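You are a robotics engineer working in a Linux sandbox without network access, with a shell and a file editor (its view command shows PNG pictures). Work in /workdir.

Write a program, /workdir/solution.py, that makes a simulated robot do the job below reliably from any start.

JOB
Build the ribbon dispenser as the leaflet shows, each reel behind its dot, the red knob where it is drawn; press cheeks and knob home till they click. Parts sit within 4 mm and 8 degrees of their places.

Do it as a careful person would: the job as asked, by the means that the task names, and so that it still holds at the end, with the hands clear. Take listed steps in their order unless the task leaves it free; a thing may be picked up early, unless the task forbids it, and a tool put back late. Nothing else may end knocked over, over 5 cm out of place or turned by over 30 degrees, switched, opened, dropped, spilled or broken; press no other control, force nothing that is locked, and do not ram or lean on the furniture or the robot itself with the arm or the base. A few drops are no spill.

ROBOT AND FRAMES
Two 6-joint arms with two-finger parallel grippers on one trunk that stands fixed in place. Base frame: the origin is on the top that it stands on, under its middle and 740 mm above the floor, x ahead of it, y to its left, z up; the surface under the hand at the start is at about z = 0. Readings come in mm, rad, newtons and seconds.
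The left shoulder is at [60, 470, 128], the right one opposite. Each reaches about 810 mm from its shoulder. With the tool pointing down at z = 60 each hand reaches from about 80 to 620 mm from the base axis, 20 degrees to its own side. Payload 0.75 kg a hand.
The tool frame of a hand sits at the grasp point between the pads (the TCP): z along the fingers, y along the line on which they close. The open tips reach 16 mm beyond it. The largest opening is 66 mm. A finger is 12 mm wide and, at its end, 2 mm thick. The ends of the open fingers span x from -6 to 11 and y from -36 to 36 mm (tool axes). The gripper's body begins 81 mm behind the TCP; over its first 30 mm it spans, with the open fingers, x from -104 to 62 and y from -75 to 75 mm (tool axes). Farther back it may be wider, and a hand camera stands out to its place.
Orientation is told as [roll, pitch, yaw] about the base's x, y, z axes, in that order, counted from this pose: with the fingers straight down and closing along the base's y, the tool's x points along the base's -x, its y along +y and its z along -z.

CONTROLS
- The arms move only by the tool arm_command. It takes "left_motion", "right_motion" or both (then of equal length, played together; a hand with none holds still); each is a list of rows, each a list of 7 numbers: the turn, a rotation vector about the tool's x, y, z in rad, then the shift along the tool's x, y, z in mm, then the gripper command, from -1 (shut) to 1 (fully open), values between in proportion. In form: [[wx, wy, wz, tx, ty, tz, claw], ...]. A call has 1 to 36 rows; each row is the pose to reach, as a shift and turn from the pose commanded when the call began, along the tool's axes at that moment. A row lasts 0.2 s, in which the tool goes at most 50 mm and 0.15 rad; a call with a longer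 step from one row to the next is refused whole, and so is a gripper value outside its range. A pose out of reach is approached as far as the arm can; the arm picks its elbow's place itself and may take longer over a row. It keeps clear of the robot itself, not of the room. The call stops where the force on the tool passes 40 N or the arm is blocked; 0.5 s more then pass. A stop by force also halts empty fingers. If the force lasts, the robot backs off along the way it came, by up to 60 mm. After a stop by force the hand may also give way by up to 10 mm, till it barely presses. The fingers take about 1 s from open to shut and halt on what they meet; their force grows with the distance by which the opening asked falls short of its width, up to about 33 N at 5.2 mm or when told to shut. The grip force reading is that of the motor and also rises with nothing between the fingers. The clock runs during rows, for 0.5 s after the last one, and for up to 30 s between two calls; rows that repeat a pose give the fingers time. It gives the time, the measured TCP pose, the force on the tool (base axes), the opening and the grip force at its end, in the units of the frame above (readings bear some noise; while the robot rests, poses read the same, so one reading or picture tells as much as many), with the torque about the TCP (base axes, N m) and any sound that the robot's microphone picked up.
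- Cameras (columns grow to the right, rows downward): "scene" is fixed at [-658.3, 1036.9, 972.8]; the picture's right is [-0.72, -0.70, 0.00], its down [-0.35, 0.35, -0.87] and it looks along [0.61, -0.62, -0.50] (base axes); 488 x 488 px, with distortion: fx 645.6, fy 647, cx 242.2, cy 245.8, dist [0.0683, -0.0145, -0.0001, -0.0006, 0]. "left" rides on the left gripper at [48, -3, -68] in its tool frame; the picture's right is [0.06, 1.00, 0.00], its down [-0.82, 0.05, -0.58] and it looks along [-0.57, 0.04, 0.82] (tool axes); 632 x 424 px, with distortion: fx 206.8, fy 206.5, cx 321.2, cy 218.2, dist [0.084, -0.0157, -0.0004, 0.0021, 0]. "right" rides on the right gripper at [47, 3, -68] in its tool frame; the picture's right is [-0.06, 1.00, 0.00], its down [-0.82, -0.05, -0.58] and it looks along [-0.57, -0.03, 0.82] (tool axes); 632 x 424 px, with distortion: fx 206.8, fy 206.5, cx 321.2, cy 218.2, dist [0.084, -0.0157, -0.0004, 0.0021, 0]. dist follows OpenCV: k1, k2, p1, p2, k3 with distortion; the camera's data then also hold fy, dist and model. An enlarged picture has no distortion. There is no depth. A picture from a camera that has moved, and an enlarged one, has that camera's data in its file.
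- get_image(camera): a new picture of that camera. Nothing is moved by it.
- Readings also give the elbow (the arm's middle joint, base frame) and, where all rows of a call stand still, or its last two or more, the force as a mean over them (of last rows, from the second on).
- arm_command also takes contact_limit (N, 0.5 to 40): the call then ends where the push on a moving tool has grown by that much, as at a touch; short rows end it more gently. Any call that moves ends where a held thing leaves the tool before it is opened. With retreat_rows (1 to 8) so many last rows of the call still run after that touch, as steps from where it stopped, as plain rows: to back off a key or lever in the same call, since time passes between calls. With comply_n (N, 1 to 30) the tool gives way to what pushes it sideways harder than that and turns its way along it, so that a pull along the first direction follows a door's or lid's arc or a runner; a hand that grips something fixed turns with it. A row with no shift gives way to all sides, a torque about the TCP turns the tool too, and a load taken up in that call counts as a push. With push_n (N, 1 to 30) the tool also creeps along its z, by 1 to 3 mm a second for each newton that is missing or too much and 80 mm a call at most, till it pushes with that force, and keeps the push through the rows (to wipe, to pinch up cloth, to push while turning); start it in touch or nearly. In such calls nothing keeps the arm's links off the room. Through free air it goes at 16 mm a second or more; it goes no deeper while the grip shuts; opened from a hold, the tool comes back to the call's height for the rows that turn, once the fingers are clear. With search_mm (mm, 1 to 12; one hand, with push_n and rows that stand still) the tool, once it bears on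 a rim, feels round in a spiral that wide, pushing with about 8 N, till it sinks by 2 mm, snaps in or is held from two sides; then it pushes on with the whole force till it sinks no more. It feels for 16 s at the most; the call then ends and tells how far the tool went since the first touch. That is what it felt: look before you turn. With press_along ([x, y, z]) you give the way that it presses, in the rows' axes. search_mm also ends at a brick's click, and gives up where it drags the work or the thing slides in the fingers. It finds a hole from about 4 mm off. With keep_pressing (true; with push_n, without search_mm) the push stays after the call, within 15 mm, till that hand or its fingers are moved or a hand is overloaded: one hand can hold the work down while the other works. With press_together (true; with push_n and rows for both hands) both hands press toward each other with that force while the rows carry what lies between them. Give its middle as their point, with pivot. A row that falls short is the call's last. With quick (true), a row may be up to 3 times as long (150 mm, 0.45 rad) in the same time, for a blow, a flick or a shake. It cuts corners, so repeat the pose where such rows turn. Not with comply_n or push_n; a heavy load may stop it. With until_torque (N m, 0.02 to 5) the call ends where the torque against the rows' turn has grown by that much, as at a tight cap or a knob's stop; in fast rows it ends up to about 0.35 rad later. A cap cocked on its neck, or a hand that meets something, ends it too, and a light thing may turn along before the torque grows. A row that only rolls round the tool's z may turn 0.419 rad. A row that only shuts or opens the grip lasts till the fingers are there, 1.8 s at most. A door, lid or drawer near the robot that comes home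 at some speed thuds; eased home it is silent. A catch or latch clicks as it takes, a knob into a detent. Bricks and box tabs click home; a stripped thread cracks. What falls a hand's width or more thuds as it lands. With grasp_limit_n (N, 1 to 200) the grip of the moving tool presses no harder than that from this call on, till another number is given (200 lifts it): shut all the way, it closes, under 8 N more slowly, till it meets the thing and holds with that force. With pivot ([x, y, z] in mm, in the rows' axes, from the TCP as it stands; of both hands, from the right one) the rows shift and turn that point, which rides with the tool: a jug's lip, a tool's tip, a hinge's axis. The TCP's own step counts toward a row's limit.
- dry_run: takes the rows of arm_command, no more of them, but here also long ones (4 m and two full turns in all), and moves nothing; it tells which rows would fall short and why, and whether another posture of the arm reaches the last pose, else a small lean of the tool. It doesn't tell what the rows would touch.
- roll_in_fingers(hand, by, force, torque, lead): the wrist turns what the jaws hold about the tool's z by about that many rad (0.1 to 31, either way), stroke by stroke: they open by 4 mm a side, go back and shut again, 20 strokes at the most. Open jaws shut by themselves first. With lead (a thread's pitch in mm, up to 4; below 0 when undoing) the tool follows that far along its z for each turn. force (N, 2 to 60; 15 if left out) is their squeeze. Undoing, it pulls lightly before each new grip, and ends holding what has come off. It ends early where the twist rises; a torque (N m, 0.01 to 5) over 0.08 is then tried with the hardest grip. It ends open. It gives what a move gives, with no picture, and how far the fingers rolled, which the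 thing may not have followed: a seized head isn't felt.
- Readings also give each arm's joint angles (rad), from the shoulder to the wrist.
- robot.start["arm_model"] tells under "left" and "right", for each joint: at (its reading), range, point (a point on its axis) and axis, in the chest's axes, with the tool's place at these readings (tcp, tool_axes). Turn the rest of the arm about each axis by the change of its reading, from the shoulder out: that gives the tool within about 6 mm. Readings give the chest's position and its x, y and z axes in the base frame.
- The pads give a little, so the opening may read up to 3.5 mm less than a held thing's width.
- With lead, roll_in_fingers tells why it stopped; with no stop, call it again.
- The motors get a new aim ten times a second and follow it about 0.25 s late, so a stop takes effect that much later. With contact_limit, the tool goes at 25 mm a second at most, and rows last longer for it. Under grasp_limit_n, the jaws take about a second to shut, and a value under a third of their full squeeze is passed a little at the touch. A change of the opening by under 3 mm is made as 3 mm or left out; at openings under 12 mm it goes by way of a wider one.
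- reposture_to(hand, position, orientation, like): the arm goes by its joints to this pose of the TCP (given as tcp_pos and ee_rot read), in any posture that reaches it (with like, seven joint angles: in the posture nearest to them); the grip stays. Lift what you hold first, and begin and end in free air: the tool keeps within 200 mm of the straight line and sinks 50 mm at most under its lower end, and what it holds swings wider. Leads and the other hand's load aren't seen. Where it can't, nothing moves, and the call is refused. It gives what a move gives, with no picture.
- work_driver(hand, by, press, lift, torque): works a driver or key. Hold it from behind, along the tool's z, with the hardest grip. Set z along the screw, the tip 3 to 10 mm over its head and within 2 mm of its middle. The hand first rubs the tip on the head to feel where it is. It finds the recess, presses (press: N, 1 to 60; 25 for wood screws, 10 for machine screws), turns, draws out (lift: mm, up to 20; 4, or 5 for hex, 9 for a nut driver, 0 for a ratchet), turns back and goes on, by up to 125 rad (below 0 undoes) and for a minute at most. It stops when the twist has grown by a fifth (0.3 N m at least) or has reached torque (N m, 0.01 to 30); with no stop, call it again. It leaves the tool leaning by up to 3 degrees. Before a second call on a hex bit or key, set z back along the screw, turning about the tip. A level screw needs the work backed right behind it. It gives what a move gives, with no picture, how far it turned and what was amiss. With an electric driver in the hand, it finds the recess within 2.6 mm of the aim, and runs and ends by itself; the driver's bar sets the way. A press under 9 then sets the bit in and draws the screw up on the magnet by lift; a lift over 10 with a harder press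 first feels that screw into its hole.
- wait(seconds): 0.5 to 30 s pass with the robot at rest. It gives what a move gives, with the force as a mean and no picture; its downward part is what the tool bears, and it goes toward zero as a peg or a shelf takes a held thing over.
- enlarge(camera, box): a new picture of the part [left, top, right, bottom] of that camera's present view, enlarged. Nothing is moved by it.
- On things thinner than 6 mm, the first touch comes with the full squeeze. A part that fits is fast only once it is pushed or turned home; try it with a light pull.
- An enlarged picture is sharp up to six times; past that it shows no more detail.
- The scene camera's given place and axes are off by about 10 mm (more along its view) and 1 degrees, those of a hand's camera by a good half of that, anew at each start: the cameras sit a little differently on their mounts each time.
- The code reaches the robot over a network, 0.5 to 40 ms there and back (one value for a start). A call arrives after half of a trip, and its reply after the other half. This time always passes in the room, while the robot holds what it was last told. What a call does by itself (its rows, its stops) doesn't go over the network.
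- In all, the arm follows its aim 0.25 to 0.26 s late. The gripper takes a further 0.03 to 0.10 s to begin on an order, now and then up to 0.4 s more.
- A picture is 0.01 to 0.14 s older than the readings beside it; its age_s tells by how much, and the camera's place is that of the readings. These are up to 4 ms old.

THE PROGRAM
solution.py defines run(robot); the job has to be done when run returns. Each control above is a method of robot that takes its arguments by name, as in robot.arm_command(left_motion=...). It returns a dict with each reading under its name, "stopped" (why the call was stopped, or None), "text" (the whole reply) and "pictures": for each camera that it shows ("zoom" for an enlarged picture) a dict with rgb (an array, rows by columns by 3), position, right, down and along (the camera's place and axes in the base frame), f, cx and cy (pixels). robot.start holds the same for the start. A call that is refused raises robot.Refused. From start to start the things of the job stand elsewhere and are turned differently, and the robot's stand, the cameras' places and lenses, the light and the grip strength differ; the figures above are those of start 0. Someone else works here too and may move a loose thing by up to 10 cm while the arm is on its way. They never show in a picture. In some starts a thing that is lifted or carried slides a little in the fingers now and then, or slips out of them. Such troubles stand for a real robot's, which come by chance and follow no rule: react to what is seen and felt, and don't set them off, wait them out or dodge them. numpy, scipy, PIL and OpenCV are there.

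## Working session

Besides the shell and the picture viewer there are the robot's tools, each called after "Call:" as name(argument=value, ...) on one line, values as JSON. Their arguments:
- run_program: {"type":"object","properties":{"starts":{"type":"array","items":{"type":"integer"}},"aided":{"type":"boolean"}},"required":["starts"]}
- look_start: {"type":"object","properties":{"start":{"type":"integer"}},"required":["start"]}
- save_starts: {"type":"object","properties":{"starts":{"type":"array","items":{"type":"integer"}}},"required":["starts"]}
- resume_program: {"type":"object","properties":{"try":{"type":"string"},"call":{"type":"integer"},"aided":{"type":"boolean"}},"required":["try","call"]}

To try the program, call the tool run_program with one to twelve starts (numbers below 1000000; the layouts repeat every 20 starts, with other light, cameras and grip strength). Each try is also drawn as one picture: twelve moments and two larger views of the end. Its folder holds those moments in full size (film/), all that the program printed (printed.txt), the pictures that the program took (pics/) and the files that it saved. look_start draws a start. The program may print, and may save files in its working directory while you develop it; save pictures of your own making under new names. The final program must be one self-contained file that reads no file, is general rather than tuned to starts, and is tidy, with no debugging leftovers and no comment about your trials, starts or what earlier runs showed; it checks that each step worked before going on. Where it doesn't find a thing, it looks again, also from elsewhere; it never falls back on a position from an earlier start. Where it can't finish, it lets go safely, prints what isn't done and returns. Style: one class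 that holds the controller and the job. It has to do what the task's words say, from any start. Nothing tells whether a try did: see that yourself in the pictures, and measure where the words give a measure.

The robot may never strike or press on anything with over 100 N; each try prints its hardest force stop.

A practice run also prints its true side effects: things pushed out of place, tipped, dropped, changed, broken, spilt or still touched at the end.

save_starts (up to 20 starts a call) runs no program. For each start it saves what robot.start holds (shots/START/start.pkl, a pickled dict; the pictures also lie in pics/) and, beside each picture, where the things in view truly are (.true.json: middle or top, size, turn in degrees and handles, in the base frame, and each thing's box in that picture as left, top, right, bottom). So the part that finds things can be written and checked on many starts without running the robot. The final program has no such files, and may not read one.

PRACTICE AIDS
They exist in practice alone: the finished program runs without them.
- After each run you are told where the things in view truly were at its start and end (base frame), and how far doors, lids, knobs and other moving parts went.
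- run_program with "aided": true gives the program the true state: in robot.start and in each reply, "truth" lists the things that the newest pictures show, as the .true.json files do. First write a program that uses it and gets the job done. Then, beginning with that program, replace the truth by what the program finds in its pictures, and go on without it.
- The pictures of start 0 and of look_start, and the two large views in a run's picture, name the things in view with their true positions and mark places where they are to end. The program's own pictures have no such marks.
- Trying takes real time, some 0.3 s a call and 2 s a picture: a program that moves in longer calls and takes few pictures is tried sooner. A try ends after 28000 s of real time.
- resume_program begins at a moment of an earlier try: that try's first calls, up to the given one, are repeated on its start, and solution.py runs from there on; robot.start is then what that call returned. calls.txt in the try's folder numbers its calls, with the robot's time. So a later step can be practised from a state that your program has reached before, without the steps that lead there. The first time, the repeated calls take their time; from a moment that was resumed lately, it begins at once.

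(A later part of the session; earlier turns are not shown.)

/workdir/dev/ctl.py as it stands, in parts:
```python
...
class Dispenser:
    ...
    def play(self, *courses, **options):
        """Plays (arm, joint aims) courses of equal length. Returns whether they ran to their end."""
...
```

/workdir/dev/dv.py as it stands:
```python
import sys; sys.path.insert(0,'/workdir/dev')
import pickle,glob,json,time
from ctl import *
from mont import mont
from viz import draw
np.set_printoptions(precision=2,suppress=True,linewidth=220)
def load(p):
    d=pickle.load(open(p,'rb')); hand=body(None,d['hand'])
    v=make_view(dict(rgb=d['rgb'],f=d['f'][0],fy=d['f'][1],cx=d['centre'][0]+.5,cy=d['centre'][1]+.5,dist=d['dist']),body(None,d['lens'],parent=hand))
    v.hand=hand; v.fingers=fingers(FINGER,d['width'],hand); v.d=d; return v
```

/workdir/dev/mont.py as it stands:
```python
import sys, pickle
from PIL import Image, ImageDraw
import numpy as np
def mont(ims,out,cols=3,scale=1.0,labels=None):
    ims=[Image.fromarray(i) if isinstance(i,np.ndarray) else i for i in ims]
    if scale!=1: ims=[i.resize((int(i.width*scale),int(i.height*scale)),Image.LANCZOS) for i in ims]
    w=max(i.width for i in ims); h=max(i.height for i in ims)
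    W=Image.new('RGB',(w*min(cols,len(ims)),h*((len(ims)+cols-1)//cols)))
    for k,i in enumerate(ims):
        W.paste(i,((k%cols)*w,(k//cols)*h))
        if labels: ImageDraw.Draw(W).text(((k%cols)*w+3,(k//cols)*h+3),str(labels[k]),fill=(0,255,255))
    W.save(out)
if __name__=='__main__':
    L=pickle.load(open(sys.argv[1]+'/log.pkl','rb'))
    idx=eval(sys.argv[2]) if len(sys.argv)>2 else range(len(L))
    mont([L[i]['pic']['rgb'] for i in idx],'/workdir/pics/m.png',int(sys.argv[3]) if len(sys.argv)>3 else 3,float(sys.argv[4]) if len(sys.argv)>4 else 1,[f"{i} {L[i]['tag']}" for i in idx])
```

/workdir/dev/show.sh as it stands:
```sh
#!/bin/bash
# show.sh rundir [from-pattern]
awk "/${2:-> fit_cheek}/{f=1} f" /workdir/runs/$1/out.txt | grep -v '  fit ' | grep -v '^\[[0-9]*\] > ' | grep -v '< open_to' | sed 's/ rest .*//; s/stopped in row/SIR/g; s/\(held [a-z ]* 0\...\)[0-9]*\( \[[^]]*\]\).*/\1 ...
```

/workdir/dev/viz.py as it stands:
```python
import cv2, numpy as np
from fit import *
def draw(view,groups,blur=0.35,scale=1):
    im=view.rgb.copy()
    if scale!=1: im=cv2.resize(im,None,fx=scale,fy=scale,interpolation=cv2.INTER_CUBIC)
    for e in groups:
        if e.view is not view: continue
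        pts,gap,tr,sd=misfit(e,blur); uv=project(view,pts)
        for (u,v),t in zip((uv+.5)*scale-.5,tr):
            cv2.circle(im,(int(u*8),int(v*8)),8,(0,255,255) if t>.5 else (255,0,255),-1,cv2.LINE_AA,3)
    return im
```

Call:
run_program(starts=[13,10,2,6,7,9,11,12])

```text
start 13: the program ran to its end; ended at 732 s after 464 calls; force stops 0; side effects: none; picture: runs/021_start13/film.png
truly, at the start (base frame, mm): dispenser base middle [253.0, -42.0, 14.0], turned -102.0 degrees; satin reel middle [421.0, -218.0, 36.0], turned 180.0 degrees; satin reel middle [421.0, -106.0, 36.0], turned 180.0 degrees; satin reel middle [421.0, -274.0, 36.0], turned 180.0 degrees; satin reel middle [421.0, -162.0, 36.0], turned 180.0 degrees; dispenser rod middle [384.0, 141.0, 27.0], turned 0.0 degrees; end cheek middle [463.0, 120.0, 39.0], turned -90.0 degrees; end cheek middle [463.0, 45.0, 39.0], turned -90.0 degrees; rod knob middle [461.0, 222.0, 19.0], turned 75.0 degrees; parts board middle [430.0, 140.0, 14.0], turned -90.0 degrees; reel rack middle [420.0, -190.0, 8.0], turned -90.0 degrees; dispenser leaflet middle [623.0, -50.0, 133.0], turned -88.0 degrees; teal t-shirt middle [331.0, 523.0, 36.0], its own corners (two of the hem, then the upper outer ends) [[335.0, 444.0, 5.0], [327.0, 516.0, 5.0], [429.0, 572.0, 5.0], [254.0, 468.0, 5.0]], the middle of its top edge [354.0, 607.0, 9.0], 20% lying open; washing tub middle [340.0, 520.0, 35.0], turned 0.0 degrees
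truly, at the end (base frame, mm): dispenser base middle [250.0, -27.0, 14.0], turned -91.0 degrees; satin reel middle [254.0, 36.0, 48.0], turned 0.0 degrees; satin reel middle [253.0, -6.0, 48.0], turned 179.0 degrees; satin reel middle [253.0, -47.0, 48.0], turned 179.0 degrees; satin reel middle [252.0, -89.0, 48.0], turned 179.0 degrees; dispenser rod middle [254.0, -24.0, 47.0], turned -1.0 degrees; end cheek middle [255.0, 75.0, 39.0], turned -90.0 degrees; end cheek middle [253.0, -129.0, 39.0], turned -91.0 degrees; rod knob middle [252.0, -146.0, 47.0], turned 179.0 degrees; parts board middle [429.0, 141.0, 14.0], turned -90.0 degrees; checked napkin middle [309.0, -634.0, 20.0], its own corners [[237.0, -585.0, 1.0], [278.0, -693.0, 1.0], [277.0, -670.0, 38.0], [365.0, -513.0, 3.0]], 22% lying open; reel rack middle [420.0, -190.0, 8.0], turned -90.0 degrees; dispenser leaflet middle [623.0, -50.0, 133.0], turned -88.0 degrees
FAILED

start 10: the program ran to its end; ended at 283 s after 142 calls; force stops 0; side effects: ribbon cheek is still touched; picture: runs/021_start10/film.png
truly, at the start (base frame, mm): dispenser base middle [240.0, -81.0, 14.0], turned 102.0 degrees; satin reel middle [421.0, -318.0, 36.0], turned 180.0 degrees; satin reel middle [421.0, -206.0, 36.0], turned 180.0 degrees; satin reel middle [421.0, -374.0, 36.0], turned 180.0 degrees; satin reel middle [421.0, -262.0, 36.0], turned 180.0 degrees; dispenser rod middle [384.0, 41.0, 27.0], turned 0.0 degrees; end cheek middle [463.0, 20.0, 39.0], turned -90.0 degrees; end cheek middle [463.0, -55.0, 39.0], turned -90.0 degrees; rod knob middle [483.0, 167.0, 19.0], turned -48.0 degrees; parts board middle [430.0, 40.0, 14.0], turned -90.0 degrees; reel rack middle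 [420.0, -290.0, 8.0], turned -90.0 degrees; dispenser leaflet middle [620.0, -256.0, 133.0], turned -92.0 degrees; teal t-shirt middle [331.0, 423.0, 36.0], its own corners (two of the hem, then the upper outer ends) [[335.0, 344.0, 5.0], [327.0, 416.0, 5.0], [429.0, 472.0, 5.0], [254.0, 368.0, 5.0]], the middle of its top edge [354.0, 507.0, 9.0], 20% lying open; washing tub middle [340.0, 420.0, 35.0], turned 0.0 degrees
truly, at the end (base frame, mm): dispenser base middle [251.0, -87.0, 14.0], turned -90.0 degrees; satin reel middle [421.0, -318.0, 36.0], turned 180.0 degrees; satin reel middle [421.0, -206.0, 36.0], turned 180.0 degrees; satin reel middle [421.0, -374.0, 36.0], turned 180.0 degrees; satin reel middle [421.0, -262.0, 36.0], turned 180.0 degrees; dispenser rod middle [384.0, 41.0, 27.0], turned 0.0 degrees; end cheek middle [254.0, 15.0, 39.0], turned -90.0 degrees; end cheek middle [463.0, -55.0, 39.0], turned -90.0 degrees; rod knob middle [483.0, 167.0, 19.0], turned -48.0 degrees; parts board middle [430.0, 40.0, 14.0], turned -90.0 degrees; reel rack middle [420.0, -290.0, 8.0], turned -90.0 degrees; checked napkin middle [309.0, -734.0, 20.0], its own corners [[237.0, -685.0, 1.0], [278.0, -793.0, 1.0], [277.0, -770.0, 38.0], [365.0, -613.0, 3.0]], 22% lying open; teal t-shirt middle [331.0, 423.0, 36.0], its own corners (two of the hem, then the upper outer ends) [[335.0, 344.0, 5.0], [327.0, 416.0, 5.0], [429.0, 472.0, 5.0], [254.0, 368.0, 5.0]], the middle of its top edge [354.0, 507.0, 9.0], 20% lying open; washing tub middle [340.0, 420.0, 35.0], turned 0.0 degrees; dispenser leaflet middle [620.0, -256.0, 133.0], turned -92.0 degrees
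Setback: a part has slipped from the fingers.
FAILED

start 2: the program ran to its end; ended at 817 s after 415 calls; force stops 0; side effects: none; picture: runs/021_start2/film.png
truly, at the start (base frame, mm): dispenser base middle [218.0, -37.0, 14.0], turned -150.0 degrees; satin reel middle [421.0, -218.0, 36.0], turned -180.0 degrees; satin reel middle [421.0, -106.0, 36.0], turned -180.0 degrees; satin reel middle [421.0, -274.0, 36.0], turned -180.0 degrees; satin reel middle [421.0, -162.0, 36.0], turned -180.0 degrees; dispenser rod middle [384.0, 141.0, 27.0], turned 0.0 degrees; end cheek middle [463.0, 120.0, 39.0], turned -90.0 degrees; end cheek middle [463.0, 45.0, 39.0], turned -90.0 degrees; rod knob middle [483.0, 189.0, 19.0], turned -2.0 degrees; parts board middle [430.0, 140.0, 14.0], turned -90.0 degrees; reel rack middle [420.0, -190.0, 8.0], turned -90.0 degrees; dispenser leaflet middle [630.0, -36.0, 133.0], turned -89.0 degrees
truly, at the end (base frame, mm): dispenser base middle [237.0, -26.0, 14.0], turned -92.0 degrees; satin reel middle [243.0, 37.0, 48.0], turned -2.0 degrees; satin reel middle [241.0, -5.0, 48.0], turned 177.0 degrees; satin reel middle [239.0, -76.0, 39.0], turned 107.0 degrees; satin reel middle [421.0, -162.0, 36.0], turned -180.0 degrees; dispenser rod middle [384.0, 141.0, 27.0], turned 0.0 degrees; end cheek middle [245.0, 76.0, 39.0], turned -93.0 degrees; end cheek middle [236.0, -128.0, 39.0], turned -92.0 degrees; rod knob middle [483.0, 189.0, 19.0], turned -2.0 degrees; teal t-shirt middle [330.0, 523.0, 36.0], its own corners (two of the hem, then the upper outer ends) [[335.0, 444.0, 5.0], [327.0, 516.0, 5.0], [429.0, 572.0, 5.0], [254.0, 468.0, 5.0]], the middle of its top edge [353.0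, 607.0, 9.0], 20% lying open; washing tub middle [340.0, 520.0, 35.0], turned 0.0 degrees; checked napkin middle [309.0, -633.0, 20.0], its own corners [[237.0, -584.0, 1.0], [278.0, -693.0, 1.0], [277.0, -669.0, 38.0], [365.0, -513.0, 3.0]], 22% lying open; reel rack middle [420.0, -190.0, 8.0], turned -90.0 degrees; parts board middle [430.0, 140.0, 14.0], turned -90.0 degrees
Setback: the teal reel is not seen on its seat.
Setback: the right arm was stopped on its way.
Setback: the right arm was stopped on its way.
Setback: the right arm was stopped on its way.
Setback: the right arm was stopped on its way.
Not done: ['teal reel', 'purple reel', 'rod', 'knob']

start 6: the program ran to its end; ended at 609 s after 284 calls; force stops 0; side effects: none; picture: runs/021_start6/film.png
truly, at the start (base frame, mm): dispenser base middle [218.0, -69.0, 14.0], turned -102.0 degrees; satin reel middle [421.0, -318.0, 36.0], turned 180.0 degrees; satin reel middle [421.0, -206.0, 36.0], turned 180.0 degrees; satin reel middle [421.0, -374.0, 36.0], turned 180.0 degrees; satin reel middle [421.0, -262.0, 36.0], turned 180.0 degrees; dispenser rod middle [377.0, 35.0, 27.0], turned 4.0 degrees; end cheek middle [457.0, 19.0, 39.0], turned -86.0 degrees; end cheek middle [462.0, -56.0, 39.0], turned -86.0 degrees; rod knob middle [463.0, 175.0, 19.0], turned -169.0 degrees; reel rack middle [420.0, -290.0, 8.0], turned -90.0 degrees; parts board middle [422.0, 37.0, 14.0], turned -86.0 degrees; dispenser leaflet middle [622.0, -143.0, 133.0], turned -88.0 degrees; teal t-shirt middle [331.0, 423.0, 36.0], its own corners (two of the hem, then the upper outer ends) [[335.0, 344.0, 5.0], [327.0, 416.0, 5.0], [429.0, 472.0, 5.0], [254.0, 368.0, 5.0]], the middle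 of its top edge [354.0, 507.0, 9.0], 20% lying open; washing tub middle [340.0, 420.0, 35.0], turned 0.0 degrees
truly, at the end (base frame, mm): dispenser base middle [240.0, -87.0, 14.0], turned -90.0 degrees; satin reel middle [421.0, -318.0, 36.0], turned 180.0 degrees; satin reel middle [421.0, -206.0, 36.0], turned 180.0 degrees; satin reel middle [421.0, -374.0, 36.0], turned 180.0 degrees; satin reel middle [421.0, -262.0, 36.0], turned 180.0 degrees; dispenser rod middle [377.0, 35.0, 27.0], turned 4.0 degrees; end cheek middle [244.0, 15.0, 39.0], turned -91.0 degrees; end cheek middle [244.0, -166.0, 33.0], turned -90.0 degrees; rod knob middle [463.0, 176.0, 19.0], turned -169.0 degrees; teal t-shirt middle [331.0, 423.0, 36.0], its own corners (two of the hem, then the upper outer ends) [[335.0, 344.0, 5.0], [327.0, 416.0, 5.0], [429.0, 472.0, 5.0], [254.0, 368.0, 5.0]], the middle of its top edge [354.0, 507.0, 9.0], 20% lying open; washing tub middle [340.0, 420.0, 35.0], turned 0.0 degrees; reel rack middle [420.0, -290.0, 8.0], turned -90.0 degrees; checked napkin middle [309.0, -734.0, 20.0], its own corners [[237.0, -685.0, 1.0], [278.0, -793.0, 1.0], [277.0, -770.0, 38.0], [365.0, -613.0, 3.0]], 22% lying open
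Setback: the purple cheek is not seen on its seat.
Setback: the right arm was stopped on its way.
Setback: the right arm was stopped on its way.
Setback: the right arm was stopped on its way.
Setback: the right arm was stopped on its way.
Not done: ['purple cheek', 'pink reel', 'yellow reel', 'teal reel', 'purple reel', 'rod', 'knob']

start 7: the program ran to its end; ended at 266 s after 133 calls; force stops 0; side effects: ribbon cheek is still touched; picture: runs/021_start7/film.png
truly, at the start (base frame, mm): dispenser base middle [238.0, -223.0, 14.0], turned -167.0 degrees; satin reel middle [421.0, -318.0, 36.0], turned -180.0 degrees; satin reel middle [421.0, -206.0, 36.0], turned -180.0 degrees; satin reel middle [421.0, -374.0, 36.0], turned -180.0 degrees; satin reel middle [421.0, -262.0, 36.0], turned -180.0 degrees; dispenser rod middle [383.0, 40.0, 27.0], turned -2.0 degrees; end cheek middle [461.0, 16.0, 39.0], turned -92.0 degrees; end cheek middle [458.0, -59.0, 39.0], turned -92.0 degrees; rod knob middle [477.0, 164.0, 19.0], turned -109.0 degrees; parts board middle [429.0, 37.0, 14.0], turned -92.0 degrees; reel rack middle [420.0, -290.0, 8.0], turned -90.0 degrees; dispenser leaflet middle [630.0, -161.0, 133.0], turned -89.0 degrees; teal t-shirt middle [330.0, 423.0, 36.0], its own corners (two of the hem, then the upper outer ends) [[335.0, 344.0, 5.0], [327.0, 416.0, 5.0], [429.0, 472.0, 5.0], [254.0, 368.0, 5.0]], the middle of its top edge [354.0, 507.0, 9.0], 20% lying open
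truly, at the end (base frame, mm): dispenser base middle [238.0, -87.0, 14.0], turned -90.0 degrees; satin reel middle [421.0, -318.0, 36.0], turned -180.0 degrees; satin reel middle [421.0, -206.0, 36.0], turned -180.0 degrees; satin reel middle [421.0, -374.0, 36.0], turned -180.0 degrees; satin reel middle [421.0, -262.0, 36.0], turned -180.0 degrees; dispenser rod middle [383.0, 40.0, 27.0], turned -2.0 degrees; end cheek middle [241.0, 15.0, 39.0], turned -90.0 degrees; end cheek middle [458.0, -59.0, 39.0], turned -92.0 degrees; rod knob middle [477.0, 164.0, 19.0], turned -109.0 degrees; parts board middle [429.0, 37.0, 14.0], turned -92.0 degrees; reel rack middle [420.0, -290.0, 8.0], turned -90.0 degrees; checked napkin middle [309.0, -733.0, 20.0], its own corners [[237.0, -684.0, 1.0], [278.0, -793.0, 1.0], [277.0, -769.0, 38.0], [365.0, -613.0, 3.0]], 22% lying open; dispenser leaflet middle [630.0, -161.0, 133.0], turned -89.0 degrees; teal t-shirt middle [330.0, 423.0, 36.0], its own corners (two of the hem, then the upper outer ends) [[335.0, 344.0, 5.0], [327.0, 416.0, 5.0], [429.0, 472.0, 5.0], [254.0, 368.0, 5.0]], the middle of its top edge [354.0, 507.0, 9.0], 20% lying open; washing tub middle [340.0, 420.0, 35.0], turned 0.0 degrees
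Setback: the pink cheek is not where it was.
FAILED

start 9: the program ran to its end; ended at 678 s after 334 calls; force stops 0; side effects: none; picture: runs/021_start9/film.png
truly, at the start (base frame, mm): dispenser base middle [234.0, -186.0, 14.0], turned 52.0 degrees; satin reel middle [421.0, -268.0, 36.0], turned 180.0 degrees; satin reel middle [421.0, -156.0, 36.0], turned 180.0 degrees; satin reel middle [421.0, -324.0, 36.0], turned 180.0 degrees; satin reel middle [421.0, -212.0, 36.0], turned 180.0 degrees; dispenser rod middle [384.0, 91.0, 27.0], turned 0.0 degrees; end cheek middle [463.0, 70.0, 39.0], turned -90.0 degrees; end cheek middle [463.0, -5.0, 39.0], turned -90.0 degrees; rod knob middle [475.0, 183.0, 19.0], turned 27.0 degrees; reel rack middle [420.0, -240.0, 8.0], turned -90.0 degrees; parts board middle [430.0, 90.0, 14.0], turned -90.0 degrees; dispenser leaflet middle [627.0, 0.0, 133.0], turned -89.0 degrees; teal t-shirt middle [331.0, 473.0, 36.0], its own corners (two of the hem, then the upper outer ends) [[335.0, 394.0, 5.0], [327.0, 466.0, 5.0], [429.0, 522.0, 5.0], [254.0, 418.0, 5.0]], the middle of its top edge [354.0, 557.0, 9.0], 20% lying open; washing tub middle [340.0, 470.0, 35.0], turned 0.0 degrees
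truly, at the end (base frame, mm): dispenser base middle [225.0, -55.0, 14.0], turned -89.0 degrees; satin reel middle [226.0, -21.0, 39.0], turned 85.0 degrees; satin reel middle [421.0, -156.0, 36.0], turned -180.0 degrees; satin reel middle [421.0, -324.0, 36.0], turned -180.0 degrees; satin reel middle [421.0, -212.0, 36.0], turned -180.0 degrees; dispenser rod middle [374.0, 79.0, 27.0], turned -1.0 degrees; end cheek middle [227.0, 47.0, 39.0], turned -89.0 degrees; end cheek middle [230.0, -157.0, 39.0], turned -89.0 degrees; rod knob middle [466.0, 169.0, 19.0], turned 26.0 degrees; teal t-shirt middle [331.0, 473.0, 36.0], its own corners (two of the hem, then the upper outer ends) [[335.0, 394.0, 5.0], [327.0, 466.0, 5.0], [429.0, 522.0, 5.0], [254.0, 418.0, 5.0]], the middle of its top edge [354.0, 557.0, 9.0], 20% lying open; washing tub middle [340.0, 470.0, 35.0], turned 0.0 degrees; reel rack middle [420.0, -240.0, 8.0], turned -90.0 degrees; checked napkin middle [309.0, -684.0, 20.0], its own corners [[237.0, -635.0, 1.0], [278.0, -743.0, 1.0], [277.0, -720.0, 38.0], [365.0, -563.0, 3.0]], 22% lying open; parts board middle [419.0, 77.0, 14.0], turned -91.0 degrees
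Setback: the pink reel is not where it was.
Setback: the pink reel is not seen on its seat.
Setback: the pink reel is out of reach.
Setback: the pink reel is out of reach.
Setback: the pink reel is out of reach.
Not done: ['pink reel', 'yellow reel', 'teal reel', 'purple reel', 'rod', 'knob']

start 11: the program ran to its end; ended at 732 s after 385 calls; force stops 0; side effects: none; picture: runs/021_start11/film.png
truly, at the start (base frame, mm): dispenser base middle [277.0, -35.0, 14.0], turned -83.0 degrees; satin reel middle [421.0, -168.0, 36.0], turned -180.0 degrees; satin reel middle [421.0, -56.0, 36.0], turned -180.0 degrees; satin reel middle [421.0, -224.0, 36.0], turned -180.0 degrees; satin reel middle [421.0, -112.0, 36.0], turned -180.0 degrees; dispenser rod middle [384.0, 191.0, 27.0], turned 0.0 degrees; end cheek middle [463.0, 170.0, 39.0], turned -90.0 degrees; end cheek middle [463.0, 95.0, 39.0], turned -90.0 degrees; rod knob middle [469.0, 291.0, 19.0], turned -80.0 degrees; parts board middle [430.0, 190.0, 14.0], turned -90.0 degrees; reel rack middle [420.0, -140.0, 8.0], turned -90.0 degrees; dispenser leaflet middle [626.0, 7.0, 133.0], turned -89.0 degrees; teal t-shirt middle [330.0, 573.0, 36.0], its own corners (two of the hem, then the upper outer ends) [[335.0, 494.0, 5.0], [327.0, 566.0, 5.0], [429.0, 622.0, 5.0], [254.0, 518.0, 5.0]], the middle of its top edge [353.0, 657.0, 9.0], 20% lying open; washing tub middle [340.0, 570.0, 35.0], turned 0.0 degrees
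truly, at the end (base frame, mm): dispenser base middle [239.0, 3.0, 14.0], turned -90.0 degrees; satin reel middle [244.0, 66.0, 48.0], turned 0.0 degrees; satin reel middle [243.0, -8.0, 39.0], turned 88.0 degrees; satin reel middle [421.0, -224.0, 36.0], turned -180.0 degrees; satin reel middle [421.0, -112.0, 36.0], turned -180.0 degrees; dispenser rod middle [384.0, 191.0, 27.0], turned 0.0 degrees; end cheek middle [243.0, 105.0, 39.0], turned -90.0 degrees; end cheek middle [243.0, -99.0, 39.0], turned -90.0 degrees; rod knob middle [469.0, 291.0, 19.0], turned -80.0 degrees; checked napkin middle [309.0, -583.0, 20.0], its own corners [[237.0, -534.0, 1.0], [278.0, -643.0, 1.0], [277.0, -619.0, 38.0], [365.0, -463.0, 3.0]], 22% lying open; washing tub middle [340.0, 570.0, 35.0], turned 0.0 degrees; parts board middle [430.0, 190.0, 14.0], turned -90.0 degrees; reel rack middle [420.0, -140.0, 8.0], turned -90.0 degrees
Setback: the yellow reel is not seen on its seat.
Setback: the left arm was stopped on its way.
Setback: the left arm was stopped on its way.
Setback: the left arm was stopped on its way.
Setback: the left arm was stopped on its way.
Not done: ['yellow reel', 'teal reel', 'purple reel', 'rod', 'knob']

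start 12: the program ran to its end; ended at 544 s after 281 calls; force stops 0; side effects: none; picture: runs/021_start12/film.png
truly, at the start (base frame, mm): dispenser base middle [224.0, 39.0, 14.0], turned -86.0 degrees; satin reel middle [421.0, -218.0, 36.0], turned -180.0 degrees; satin reel middle [421.0, -106.0, 36.0], turned -180.0 degrees; satin reel middle [421.0, -274.0, 36.0], turned -180.0 degrees; satin reel middle [421.0, -162.0, 36.0], turned -180.0 degrees; dispenser rod middle [388.0, 140.0, 27.0], turned 0.0 degrees; end cheek middle [467.0, 119.0, 39.0], turned -90.0 degrees; end cheek middle [468.0, 44.0, 39.0], turned -90.0 degrees; rod knob middle [466.0, 240.0, 19.0], turned -56.0 degrees; reel rack middle [420.0, -190.0, 8.0], turned -90.0 degrees; parts board middle [434.0, 139.0, 14.0], turned -90.0 degrees; dispenser leaflet middle [630.0, -39.0, 133.0], turned -89.0 degrees; teal t-shirt middle [330.0, 523.0, 36.0], its own corners (two of the hem, then the upper outer ends) [[335.0, 444.0, 5.0], [327.0, 516.0, 5.0], [429.0, 572.0, 5.0], [254.0, 468.0, 5.0]], the middle of its top edge [353.0, 607.0, 9.0], 20% lying open
truly, at the end (base frame, mm): dispenser base middle [239.0, -25.0, 14.0], turned -91.0 degrees; satin reel middle [244.0, 8.0, 39.0], turned 92.0 degrees; satin reel middle [422.0, -106.0, 36.0], turned 180.0 degrees; satin reel middle [422.0, -274.0, 36.0], turned 180.0 degrees; satin reel middle [325.0, -43.0, 28.0], turned 89.0 degrees; dispenser rod middle [388.0, 140.0, 27.0], turned 1.0 degrees; end cheek middle [244.0, 77.0, 39.0], turned -90.0 degrees; end cheek middle [242.0, -127.0, 39.0], turned -91.0 degrees; rod knob middle [466.0, 241.0, 19.0], turned -55.0 degrees; teal t-shirt middle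 [330.0, 523.0, 36.0], its own corners (two of the hem, then the upper outer ends) [[335.0, 444.0, 5.0], [327.0, 516.0, 5.0], [429.0, 572.0, 5.0], [254.0, 468.0, 5.0]], the middle of its top edge [353.0, 607.0, 9.0], 20% lying open; washing tub middle [340.0, 520.0, 35.0], turned 0.0 degrees; checked napkin middle [309.0, -633.0, 20.0], its own corners [[237.0, -584.0, 1.0], [278.0, -693.0, 1.0], [277.0, -669.0, 38.0], [365.0, -513.0, 3.0]], 22% lying open; reel rack middle [420.0, -190.0, 8.0], turned -90.0 degrees; parts board middle [434.0, 139.0, 14.0], turned -89.0 degrees
Setback: the left arm was stopped on its way.
Setback: a part has slipped from the fingers.
Setback: the pink reel is not seen on its seat.
Setback: the base is not where it was.
Setback: the base is not where it was.
Not done: ['pink reel', 'yellow reel', 'teal reel', 'purple reel', 'rod', 'knob']
```

```bash
cd /workdir/dev; ./show.sh 021_start13 '> fit_rod' 220 | grep -v 'resight\|settle\|sight_base' | awk '!/held rod/ || ++n%4==1' | head -120
```

```text
[290] plan rod True 1.48 left 22 (378.1,257.0,38.0) z[ 0. -0.34 -0.94] yaw 90.1 (248.3,92.5,57.5) z[ 0. -0.34 -0.94] yaw 89.5
[301] held rod 0.91 [-0.21 0.27 -0.57 2.01 0.12 0.03]
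[315] rod 241.0 [-0.06 0.1 0.35 -2.1 -1.42 -0.09] [-1.2 0.1 -0.4]
[317] base 0.71 114 [ 0.06 0.05 -0.11 -0.16 0.23 0.07]
[319] rod 232.0 [-0.12 0.11 0.19 -0.98 -0.01 -1.52] [ 0.1 -0.1 -0.6]
[321] base 0.67 114 [ 0.05 0.03 -0.01 0.11 0.06 0.12]
[322] held rod 0.96 [ 0. 0.02 0. 0. -0. 0. ]
[323] rod 223.0 [-0.07 0.01 0.22 1.24 0.89 0.78] [-0.1 1.3 -0.4]
[325] base 0.65 113 [ 0.03 0.02 -0.03 -0.02 0.15 0.06]
[327] rod 207.0 [ 0.1 -0.03 0.21 -0.52 0.08 0.3 ] [-0.8 0.9 -0.9]
[329] base 0.63 113 [ 0.03 0.02 -0.02 0.11 0.02 0.02]
[331] rod 191.0 [ 0.17 0.15 0.2 -1.1 -0.21 -0.92] [ 0.3 0.2 -0.6]
[332] base 0.61 113 [ 0.01 0.01 -0.02 -0. 0.02 0.13]
[334] rod 175.0 [-0.16 -0.37 -0.14 -0.29 0.63 -0.12] [ 0.2 1.2 -0.4]
[335] base 0.64 113 [ 0.01 0.02 0. -0.05 0.06 -0.02]
[336] held rod 0.97 [ 0. -0. 0. 0.02 -0.01 -0.04]
[337] rod 159.0 [-0.09 -0.32 -0.08 1.16 0.16 -0.34] [ 0.1 0. -1.1]
[338] base 0.7 113 [ 0.02 0.01 -0.02 0.04 0.12 0.1 ]
[340] rod 143.0 [ 0.07 -0.11 -0.02 0.13 0.11 -0.07] [ 0.2 0.2 -0.8]
[341] base 0.71 109 [ 0.03 -0.01 -0.13 0.04 -0.1 0.11]
[343] rod 127.0 [ 0.07 0.05 0.12 -0.69 -0.36 0.47] [-0.9 0.7 0.7]
[344] base 0.73 113 [-0.02 -0. 0.2 0. 0.01 0.09]
[346] rod 111.0 [-0.26 0.25 -0.09 -0.76 0.32 -1.23] [ 0.2 0.9 -1.2]
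[347] base 0.65 113 [ 0.01 -0. -0. -0.03 0.11 0.08]
[348] held rod 0.97 [-0.02 -0.39 -0.06 -0. 0.01 -0.06]
[349] rod 95.0 [-0.2 -0.1 -0.01 -0.32 0.12 -0.3 ] [ 0.5 1.8 -1.1]
[350] base 0.71 113 [ 0. 0.01 -0.06 -0.05 0.07 0.06]
[351] tip 0.64 7 [26.28 2.84 49.05] [26.29 2.88 47.92]
[352] rod 79.0 [-0.09 0.08 0.04 -0.01 0.09 -0.53] [ 0.1 0.3 -1. ]
[353] base 0.64 113 [-0.05 -0.01 0.25 0.11 -0.52 -0.08]
[354] tip 0.64 32 [42.97 2.59 48.07] [42.12 2.62 46.6 ]
[355] rod 63.0 [ 0.08 0.24 0.1 1.07 0.04 -0. ] [ 1.7 -0.4 -1.7]
[356] base 0.61 114 [-0.19 0.06 0.22 -0.03 -0.27 0.22]
[357] tip 0.77 26 [59.38 2.74 48.01] [59.37 2.79 46.12]
[358] rod 47.0 [ 0.11 0.32 0.02 -2.52 0.03 -1.35] [ 1.3 0. -1.3]
[359] base 0.6 113 [-0.11 0.05 0.22 0.09 -0.38 0.06]
[360] held rod 0.95 [-0. 0.06 -0.01 -0.02 -0.01 0.04]
[360] tip 0.83 25 [72.04 2.36 47.91] [72.03 2.43 45.39]
[361] rod 38.0 [ 0.1 0.23 0.08 -0.01 0.01 0.35] [ 0.3 0.7 -0.3]
[362] base 0.56 107 [ 0.06 0.02 -0.72 -0.11 0.78 -0.27]
[363] tip 0.72 42 [83.79 2.85 50.86] [83.27 2.92 47.28]
[364] rod 29.0 [-0.26 -0.05 -0.06 0.35 0.1 -0.51] [ 1. 0.8 -0.9]
[365] base 0.57 98 [-0.16 -0.1 -1.23 -0.24 -5.5 0.34]
[366] tip 0.62 57 [95.51 2.85 46.51] [92.68 2.31 46.84]
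[367] rod 20.0 [-0.12 0.04 -0.12 -0.46 0.76 -0.72] [0.6 1.6 0.2]
[368] base 0.43 106 [-0.25 -0.08 0. 0.64 5.77 0.62]
[369] tip 0.8 50 [101.47 2.73 47.83] [100.89 2.87 44.82]
[370] rod 11.0 [ 0.08 0.3 0.09 -0.57 -0.03 -0.02] [ 0.4 0.1 -1.2]
[371] base 0.49 114 [-0.24 0.05 0.23 -0.74 -0.06 0.08]
[372] held rod 0.88 [ 0.02 0.49 0.05 0.06 -0.02 -0.01]
[372] tip 0.84 45 [109.58 2.48 47.82] [109.56 2.63 45.18]
[373] rod 2.0 [ 0.06 -0.13 0.05 0.16 -0.1 -0.1 ] [ 0.5 -0.2 -0.8]
[374] base 0.56 117 [-0.3 0.02 0.98 0.1 -0.18 0.18]
[375] tip 0.9 47 [119.2 2.67 48.82] [119.19 2.77 46.08]
[376] rod 0 [-0.15 0.22 -0.04 -1.04 -0.21 -0.47] [ 0.5 2.2 -0.4]
[377] base 0.7 94 [-0.1 -0.16 0.32 0.58 0.14 0.28]
[378] tip 0.9 48 [121. 1.55 48.25] [120.27 1.57 45.87]
[385] seat pink cheek 0.83 0.83 [-0.02 0.21 0.3 -0.55 0.04 -0.04]
[385] seat purple cheek 0.87 0.87 [-1.14 -0.01 -0.86 1.54 -0.23 -1.03]
[385] seat pink reel 0.95 0.95 [ 0. -0.35 0.25 -0.5 -0.59 1.18]
[385] seat yellow reel 0.83 0.92 [ 0.01 -0.55 -0.14 -1. -1.06 1.66]
[385] seat teal reel 0.96 0.96 [ 0.01 -0.55 -0.15 -2.07 -1.19 1.72]
[385] seat purple reel 0.91 0.91 [ 0.02 -0.41 -0.04 -1.84 -1.21 1.37]
[385] seat rod 0.24 0.81 [ 0. -0.32 0.03 -0. -1.11 0.21]
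[385] STATE ['knob']
[388] plan knob False 4.23 left 24 (458.9,224.6,30.9) z[ 0.02 0.01 -1. ] yaw 180.0 (325.0,40.0,23.0) z[ 0. 0. -1.] yaw 180.0
[402] held knob 0.86 [-0.02 -0.24 -0. -0.56 0.01 0.2 ]
[404] held knob 0.83 [-0. -0.1 -0. -0.03 0. -0.02]
[409] plan knob True 1.23 right 24 (325.0,31.8,19.3) z[-0.2 0.54 -0.82] yaw 110.0 (246.8,-152.9,56.7) z[ 0.01 0.82 -0.57] yaw -90.3
[423] held knob 0.91 [ 0.14 -0.34 0.1 -0.29 -0.06 -0.37]
[428] held knob 0.86 [ 0.06 -0.18 0.04 0. -0.02 -0.03]
[431] seat rod 0.87 0.87 [ 0.01 0.7 0.23 -0.34 -1.01 -0.51]
[441] held knob 0.84 [ 0.05 -0.24 0.03 -0.09 -0.02 0. ]
[448] knob 4 [ 0. -0.1 -0.09 4.99 0.66 -0.52] [-0.3 -3.3 -0.6] [-0.18 0.28 0.02 -1.84 0.7 -1.67] [-0.9 3.7 -0.6]
[449] knob 8 [ 0.1 -0.03 -0.11 4.49 0.9 -0.29] [-2.5 -8. 0.3] [-0.19 0.45 -0.03 -2.06 0.82 -1.46] [-0.3 8.8 -0.2]
[450] knob 12 [ 0.02 0.02 -0.02 4.48 0.85 -0.07] [ -2.1 -13.1 -0.1] [-0.18 0.33 0.08 -1.95 1.2 -1.27] [-1.4 12.5 -0.7]
[451] knob 16 [-0.1 0.41 0.19 2.35 -0.13 1.7 ] [-1.1 -9.6 0.1] [-0.17 0.16 0.2 -1.04 1.6 -0.88] [-0.8 14.8 -1.6]
[452] >> arm_command {} None heard: snap
[452] knob 20 [0.22 0.46 0.22 1.95 0.03 1.42] [ -0.1 -14.4 -2.9] [-0.17 -0.07 0.19 -0.43 1.77 -0.69] [-0.6 18.6 -0.9]
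[455] held knob 0.89 [-0.01 -0.43 -0.01 0.33 -0.05 -0.84]
[455] knob end [-0.02 0.95 0.31 1.82 -0.08 1.61]
[464] seat pink cheek 0.84 0.84 [-0.32 0.11 -0.43 0.19 0.61 -2.81]
[464] seat purple cheek 0.83 0.83 [-0.93 0.26 0.69 -0.31 -0.73 -0.06]
[464] seat pink reel 0.94 0.94 [ 0. -0.28 0.23 -0.37 -0.68 1.02]
[464] seat yellow reel 0.86 0.93 [ 0.01 -0.47 -0.24 -0.86 -1.19 1.47]
[464] seat teal reel 0.95 0.95 [ 0. -0.55 -0.13 -1.95 -1.32 1.53]
[464] seat purple reel 0.93 0.93 [ 0.01 -0.32 0.04 -1.58 -1.34 0.99]
[464] seat rod 0.26 0.88 [ 0. -0.36 -0.15 -0. -0.5 0.47]
[464] seat knob 0.71 0.71 [-0. 0.21 0.02 0.26 -0.46 0.23]
[464] Traceback (most recent call last):
 File "solution.py", line 1889, in run
 try: j.build()
 ~~~~~~~^^
 File "solution.py", line 1789, in build
 self.next_step()
 ~~~~~~~~~~~~~~^^
 File "solution.py", line 1879, in _next
 return _ns(self)
 File "solution.py", line 1778, in next_step
 self.fit_rod(part) if part.form is ROD else self.fit_knob(part)
 ~~~~~~~~~~~~~^^^^^^
 File "solution.py", line 1848, in g
 try: r=f(self,*a,**k)
 ~^^^^^^^^^^^^^
 File "solution.py", line 1723, in fit_knob
 raise RuntimeError('knob')
RuntimeError: knob
```

View /workdir/runs/021_start13/film.png

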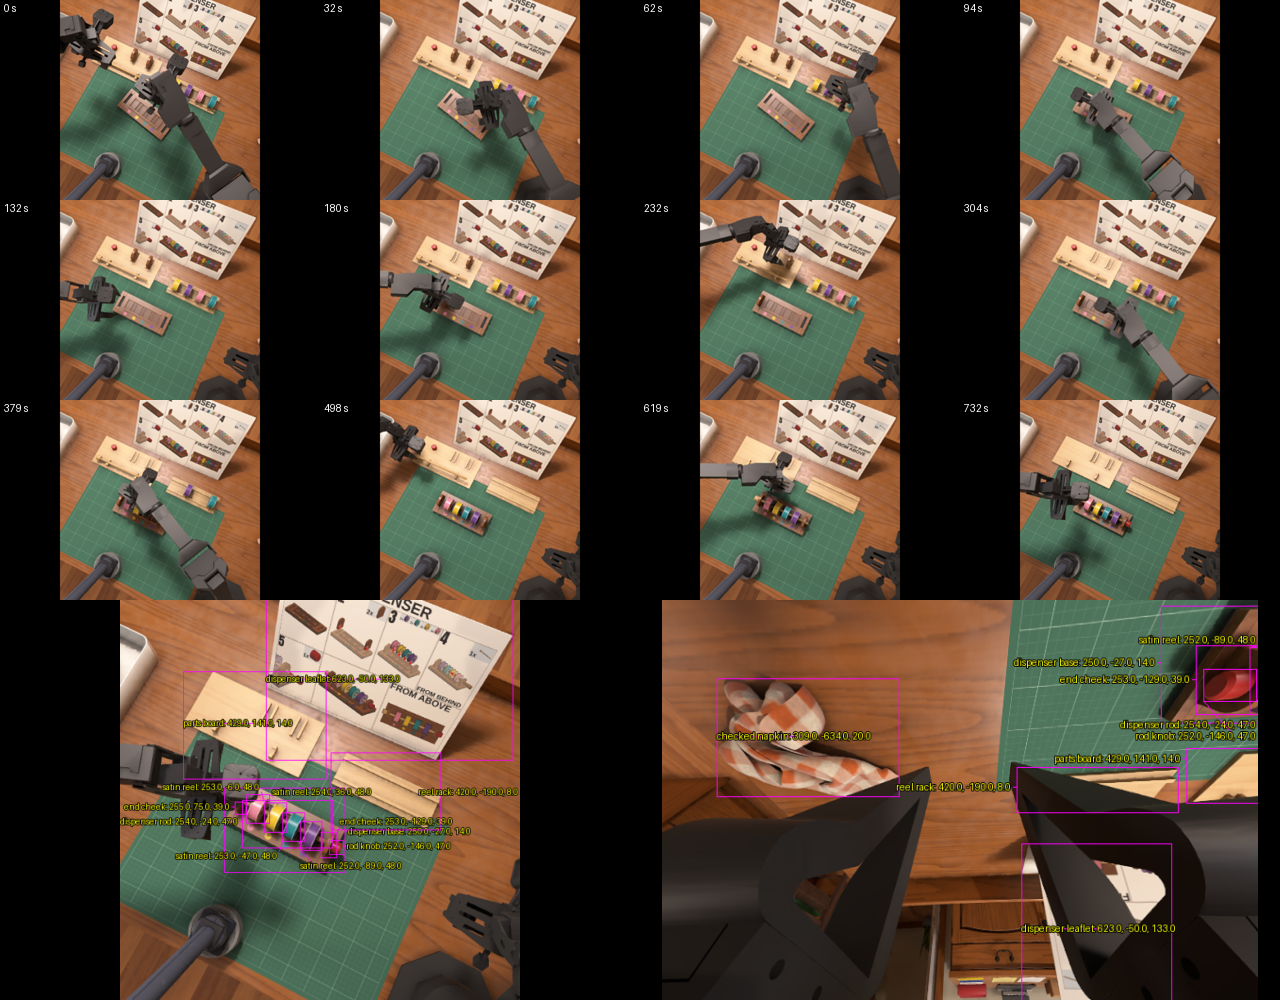

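```bash
cd /workdir/dev; for s in 2 9 11 12; do echo == $s; ./show.sh 021_start$s '> fit_reel' 200 | grep -v 'resight' | grep -B14 -A2 -m1 'SETBACK.*not seen on' | grep -v '!!'; done
```

```text
== 2
[285] STATE ['teal reel']
[285] plan teal reel True 0.1 right 22 (427.1,-273.7,55.4) z[-0. 0. -1.] yaw -180.0 (247.2,-49.7,66.0) z[-0.18 0.01 -0.98] yaw 177.6
[291] < settle right 2.27 [-0.05 -0.42 -0.19 1.67 -1.14 -0.91]
[296] < settle right 0.94 [-0.08 -0.08 0.01 -0.2 0.34 -0.84]
[299] held teal reel 0.94 [ 0.56 0.01 0.09 -0.21 -0.13 0.31]
[301] < sight_base right True (238.1,-28.5,-0.2) z[0.01 0. 1. ] yaw -92.4
[302] held teal reel 0.91 [ 0.11 0. 0.09 -0.01 -0.03 0.15]
[304] held teal reel 0.93 [ 0.02 0.01 0.02 0. -0.01 0.07]
[305] < sight_base right True (238.3,-28.4,-0.0) z[0. 0. 1.] yaw -92.4
[310] < settle right 0.27 [ 0.1 0.13 -0.09 -0.15 0.07 0.07]
[311] after [ 0.02 0.77 -0.04 -2.84 0.98 8.21] [-0.1 -2. 10.9]
[314] < sight_base right True (238.0,-28.5,-0.1) z[0. 0. 1.] yaw -92.4
[315] seat teal reel 0.09 0.29 [-0.01 -2.81 -1.9 -0. -4.24 2. ]
[315] SETBACK the teal reel is not seen on its seat
[318] < sight_base right True (237.9,-28.5,-0.1) z[0. 0. 1.] yaw -92.3
[321] < sight_base left True (238.3,-28.4,0.5) z[-0. -0. 1.] yaw -92.2
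== 9
[224] STATE ['pink reel']
[228] plan pink reel True 0.0 right 22 (433.2,-264.6,55.8) z[-0. 0. -1.] yaw -179.3 (235.3,9.6,67.3) z[-0. 0. -1.] yaw -178.4
[232] < settle right 1.34 [ 0.3 -0.09 -0.02 0.84 -0.13 -0.99]
[235] < settle right 0.90 [-0.06 0.1 -0.08 -0.37 -0.72 -0.37]
[238] held pink reel 0.94 [ 0.18 0.01 -0.08 0.44 -0. 0.4 ]
[240] < sight_base right True (230.3,-53.5,-0.1) z[ 0. -0. 1.] yaw -88.4
[241] held pink reel 0.93 [ 0.1 -0. 0.08 -0.04 -0.05 -0.12]
[243] held pink reel 0.91 [ 0.01 0. 0.03 0.03 -0.01 0.04]
[244] < sight_base right True (230.6,-52.5,-0.3) z[ 0. -0.01 1. ] yaw -88.4
[247] < settle right 0.94 [ 0.14 -0.04 0.09 -0.79 0.07 -0.48]
[248] after [ 0.34 0.7 0.11 -2.72 0.88 8.4 ] [-0.9 -1.2 12.4]
[251] < sight_base right True (230.1,-53.5,-0.2) z[ 0. -0. 1.] yaw -88.4
[252] seat pink reel 0.16 0.51 [ 0.05 1.1 -3.2 -0.33 2.04 0.35]
[252] SETBACK the pink reel is not seen on its seat
[255] < sight_base right True (230.0,-53.9,-0.1) z[ 0. -0. 1.] yaw -88.4
[258] < sight_base left True (230.5,-53.9,0.5) z[ 0. -0. 1.] yaw -88.4
== 11
[232] STATE ['yellow reel']
[232] plan yellow reel True 0.16 right 22 (422.9,-55.4,55.1) z[ 0.17 0. -0.98] yaw -179.9 (236.8,23.8,67.2) z[ 0.17 0. -0.98] yaw -179.2
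[237] < settle right 0.98 [-0.07 0.12 -0.17 0.15 -0.9 -0.27]
[242] < settle right 2.52 [-0.3 0.23 -0.07 -0.6 -1.71 -1.71]
[245] held yellow reel 0.93 [-0.2 -0.01 0.01 -0.19 -0.01 0.4 ]
[247] < sight_base right True (233.7,2.8,-0.1) z[-0. -0. 1.] yaw -89.1
[248] held yellow reel 0.92 [ 0.07 -0. 0.02 0.03 0. -0.09]
[250] held yellow reel 0.94 [-0.08 0. -0.04 0.17 0.04 -0.15]
[251] < sight_base right True (233.5,3.2,-0.3) z[ 0. -0. 1.] yaw -89.0
[257] < settle right 2.12 [ 0.4 -0.23 0.03 1.33 1.18 -1.06]
[258] after [ 0.69 0.85 0.23 -2.11 1.57 8.57] [ 0.3 -2.4 7.4]
[261] < sight_base right True (234.1,2.7,-0.2) z[-0. -0. 1.] yaw -89.1
[262] seat yellow reel 0.26 0.42 [ 0.02 2.44 0.98 -2.85 -0.4 -2.01]
[262] SETBACK the yellow reel is not seen on its seat
[265] < sight_base right True (233.7,2.6,-0.3) z[ 0. -0. 1.] yaw -89.2
[268] < sight_base left True (233.7,2.8,0.5) z[-0. -0. 1.] yaw -89.1
== 12
[173] plan pink reel True 0.01 right 22 (425.9,-221.1,56.0) z[-0. 0. -1.] yaw 180.0 (243.3,40.2,67.0) z[-0. 0. -1.] yaw 180.0
[178] < settle right 1.11 [-0.03 0.03 0.15 -0.03 0.18 -1.08]
[182] < settle right 0.90 [ 0.17 -0.23 -0.05 0.2 0.75 0.34]
[185] held pink reel 0.94 [ 0.76 -0. 0.08 -0.71 -0.17 -0.07]
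[187] < sight_base right True (237.3,-22.5,0.0) z[ 0. -0. 1.] yaw -90.1
[188] held pink reel 0.93 [-0.45 0. -0.01 0.2 0.02 4.21]
[190] held pink reel 0.92 [-0.1 0. -0.01 0.02 0.05 0.04]
[191] < sight_base right True (237.1,-22.6,-0.1) z[0.01 0. 1. ] yaw -90.1
[196] < settle right 0.83 [ 0.16 -0.01 -0.01 0.01 0.7 -0.41]
[197] after [ 0.28 0.74 0.07 -1.78 0.54 8.71] [-0.4 -1.2 8.4]
[200] < sight_base right True (237.1,-22.4,-0.1) z[ 0. -0. 1.] yaw -90.1
[201] seat pink reel 0.22 0.43 [ 0.02 1.62 -1. -1.42 1.67 2.52]
[201] SETBACK the pink reel is not seen on its seat
[204] < sight_base right True (237.4,-22.8,0.2) z[ 0. -0. 1.] yaw -90.1
[207] < sight_base left True (237.1,-22.7,0.2) z[-0. -0. 1.] yaw -90.2
```

```bash
cd /workdir/dev; cat t23.py; for s in 13 2 9 11 12; do grep -B1 'after' ../runs/021_start$s/out.txt | grep -v '^--' | paste - - | cut -c1-170; done; cat > t25.py <<'E'
from dv import *
import sys,pickle
def plays(d):
    f=open('/workdir/runs/'+d+'/play.pkl','rb'); out=[]
    while True:
        try: out.append(pickle.load(f))
        except EOFError: return out
if __name__=='__main__':
  d,a,b=sys.argv[1],int(sys.argv[2]),int(sys.argv[3])
  for p in plays(d):
    if a<=p['n']<=b and p['goal'] is not None:
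        print(p['n'],p['who'],len(p['course']),'dq',(p['goal']-p['q0'])*1000,'err',(p['q']-p['goal'])*1000,'bias',p['bias']*1000,'xyz',p['J'][3:]@(p['q']-p['goal']))
  print(p['J'][3:]/1000)
E
python3 t25.py 021_start2 303 311 | sed 's/  */ /g'; python3 t25.py 021_start9 242 248 | sed 's/  */ /g' | head -6
```

```text
from dv import *
def plays(p):
    f=open(p,'rb'); L=[]
    while True:
        try: L.append(pickle.load(f))
        except EOFError: return L
if __name__=='__main__':
  L=plays('/workdir/runs/013_start0/play.pkl')
  for d in L:
    if 25<=d['n']<=41 or 62<=d['n']<=78:
        w=np.r_[d['moment']*1000,d['force']]; tau=-d['Jn'].T@w/1000
        print(d['n'],(d['course'][-1]-d['q'])*1000,tau)
[192] < settle right 1.05 [ 0.1  -0.06  0.05  0.05  1.02 -0.21]	[193] after [ 0.16  0.55  0.3  -0.45 -0.1   0.27] [-0.6  1.9  3.9]
[221] < settle right 0.79 [-0.1   0.1   0.04  0.12  0.17 -0.75]	[222] after [ 0.    0.13  0.06 -0.29 -0.05  0.33] [0.3 1.8 3.8]
[250] < settle right 0.31 [ 0.03 -0.   -0.04  0.26  0.16  0.02]	[251] after [ 0.22  0.32 -0.03 -1.06  0.77  0.58] [ 0.  -0.5 -0.4]
[278] < settle right 0.55 [-0.02  0.07  0.01  0.24 -0.34 -0.36]	[279] after [ 0.25  0.56 -0.02 -0.67  0.22  1.07] [0.2 0.7 0.2]
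[249] < settle right 2.56 [-0.49  0.18 -0.15  0.2  -2.33 -0.85]	[250] after [ 0.28  0.08 -0.17 -0.23  1.29  1.21] [-0.5  0.9  1. ]
[280] < settle right 1.03 [-0.22  0.06  0.06  0.54 -0.71  0.47]	[281] after [-0.11  0.11 -0.18 -0.13  0.73  0.41] [ 0.4 -0.1  3.6]
[310] < settle right 0.27 [ 0.1   0.13 -0.09 -0.15  0.07  0.07]	[311] after [ 0.02  0.77 -0.04 -2.84  0.98  8.21] [-0.1 -2.  10.9]
[247] < settle right 0.94 [ 0.14 -0.04  0.09 -0.79  0.07 -0.48]	[248] after [ 0.34  0.7   0.11 -2.72  0.88  8.4 ] [-0.9 -1.2 12.4]
[227] < settle right 3.12 [-0.2   0.21 -0.16  0.87 -1.44  2.6 ]	[228] after [ 0.01  0.21 -0.33 -0.1   1.63  4.21] [-0.1  1.   0.2]
[257] < settle right 2.12 [ 0.4  -0.23  0.03  1.33  1.18 -1.06]	[258] after [ 0.69  0.85  0.23 -2.11  1.57  8.57] [ 0.3 -2.4  7.4]
[196] < settle right 0.83 [ 0.16 -0.01 -0.01  0.01  0.7  -0.41]	[197] after [ 0.28  0.74  0.07 -1.78  0.54  8.71] [-0.4 -1.2  8.4]
303 move 8 dq [ -5.84 34.4 82.02 17.68 -111.29 -30.65] err [ 3.51 -1.87 -5.01 -11.02 3.86 8.06] bias [ 3.36 -5.65 -4. -6.16 1.78 6.06] xyz [0.66 0.28 1.96]
306 settle 4 dq [-2.7 2. 3.48 8.25 -3.18 -6.82] err [ 2.66 -0.86 3.16 -11.81 -1.24 6.16] bias [ 3.36 -5.65 -4. -6.16 1.78 6.06] xyz [ 0.53 -1.21 -0.81]
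307 settle 4 dq [-2.66 0.86 -3.16 11.81 1.24 -6.16] err [ 2.09 -2.8 3.44 -7.96 7.95 6.9 ] bias [ 1.77 -5.13 -5.9 0.92 2.53 2.37] xyz [-0.76 -2.52 0.26]
308 settle 4 dq [-2.09 2.8 -3.44 7.96 -7.95 -6.9 ] err [ 2.33 -0.13 -0.36 -1.24 -2.71 2.84] bias [ 0.51 -3.45 -7.96 5.7 -2.25 -1.77] xyz [-0.46 0.88 0.08]
309 settle 4 dq [-2.33 0.13 0.36 1.24 2.71 -2.84] err [ 0.92 -0.64 1.32 0.26 -10.39 -1.07] bias [-0.88 -3.38 -7.74 6.44 -0.62 -3.48] xyz [ 0.45 1.67 -0.19]
310 settle 4 dq [-0.92 0.64 -1.32 -0.26 10.39 1.07] err [-0.89 -0.45 0.82 3.06 -0.74 -0.46] bias [-1.43 -3. -8.53 6.29 5.62 -2.84] xyz [-0.15 0.07 0.07]
311 move 8 dq [ 0.93 16.54 21.69 -1.24 -37.3 -6.35] err [ -1.77 -10.79 -17.91 4.76 16.65 0.09] bias [-0.9 -2.73 -9.03 4.45 6.06 -2.56] xyz [ 1.04 2.45 10.25]
[[-0.07 0.08 -0.16 -0.09 -0.17 0. ]
 [-0.17 -0.04 0.08 -0.17 0.09 -0. ]
 [ 0. -0.18 -0.33 -0.01 -0.04 0. ]]
242 move 8 dq [ -0.3 23.79 82.2 0.33 -112.23 2.14] err [ 0.35 1.87 3.19 -0.21 0.71 -2.2 ] bias [ 1.27 -14.6 -6.31 1.55 -2.46 -1.03] xyz [-0.51 -0.97 -1.88]
245 settle 4 dq [-1.79 -1.64 -3.79 1.78 -0.83 -1.24] err [ 2.67 -0.53 7.56 1.93 -4.9 2.42] bias [ 1.27 -14.6 -6.31 1.55 -2.46 -1.03] xyz [-1.98 -0.36 -1.93]
246 settle 4 dq [-2.67 0.53 -7.56 -1.93 4.9 -2.42] err [ 1.28 0.14 3.11 2.96 1.64 -0.96] bias [ -0.34 -14.28 -10.85 0.39 0.48 -2.49] xyz [-1.55 -0.67 -0.97]
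247 settle 4 dq [-1.28 -0.14 -3.11 -2.96 -1.64 0.96] err [ 1.4 -2.21 5.52 0.25 -5.76 -0.24] bias [ -1.1 -14.36 -12.72 -1.39 -0.5 -1.91] xyz [-0.79 0.07 -0.48]
248 move 8 dq [ -1.37 15.09 19.98 -0.23 -32.62 0.23] err [ 0.77 -10.07 -18.09 -1.05 14.65 -0.94] bias [ -1.95 -13.03 -16.03 -1.53 2.95 -1.77] xyz [ 0.69 2.34 10.46]
[[-0.07 0.08 -0.16 -0.09 -0.17 0. ]
```

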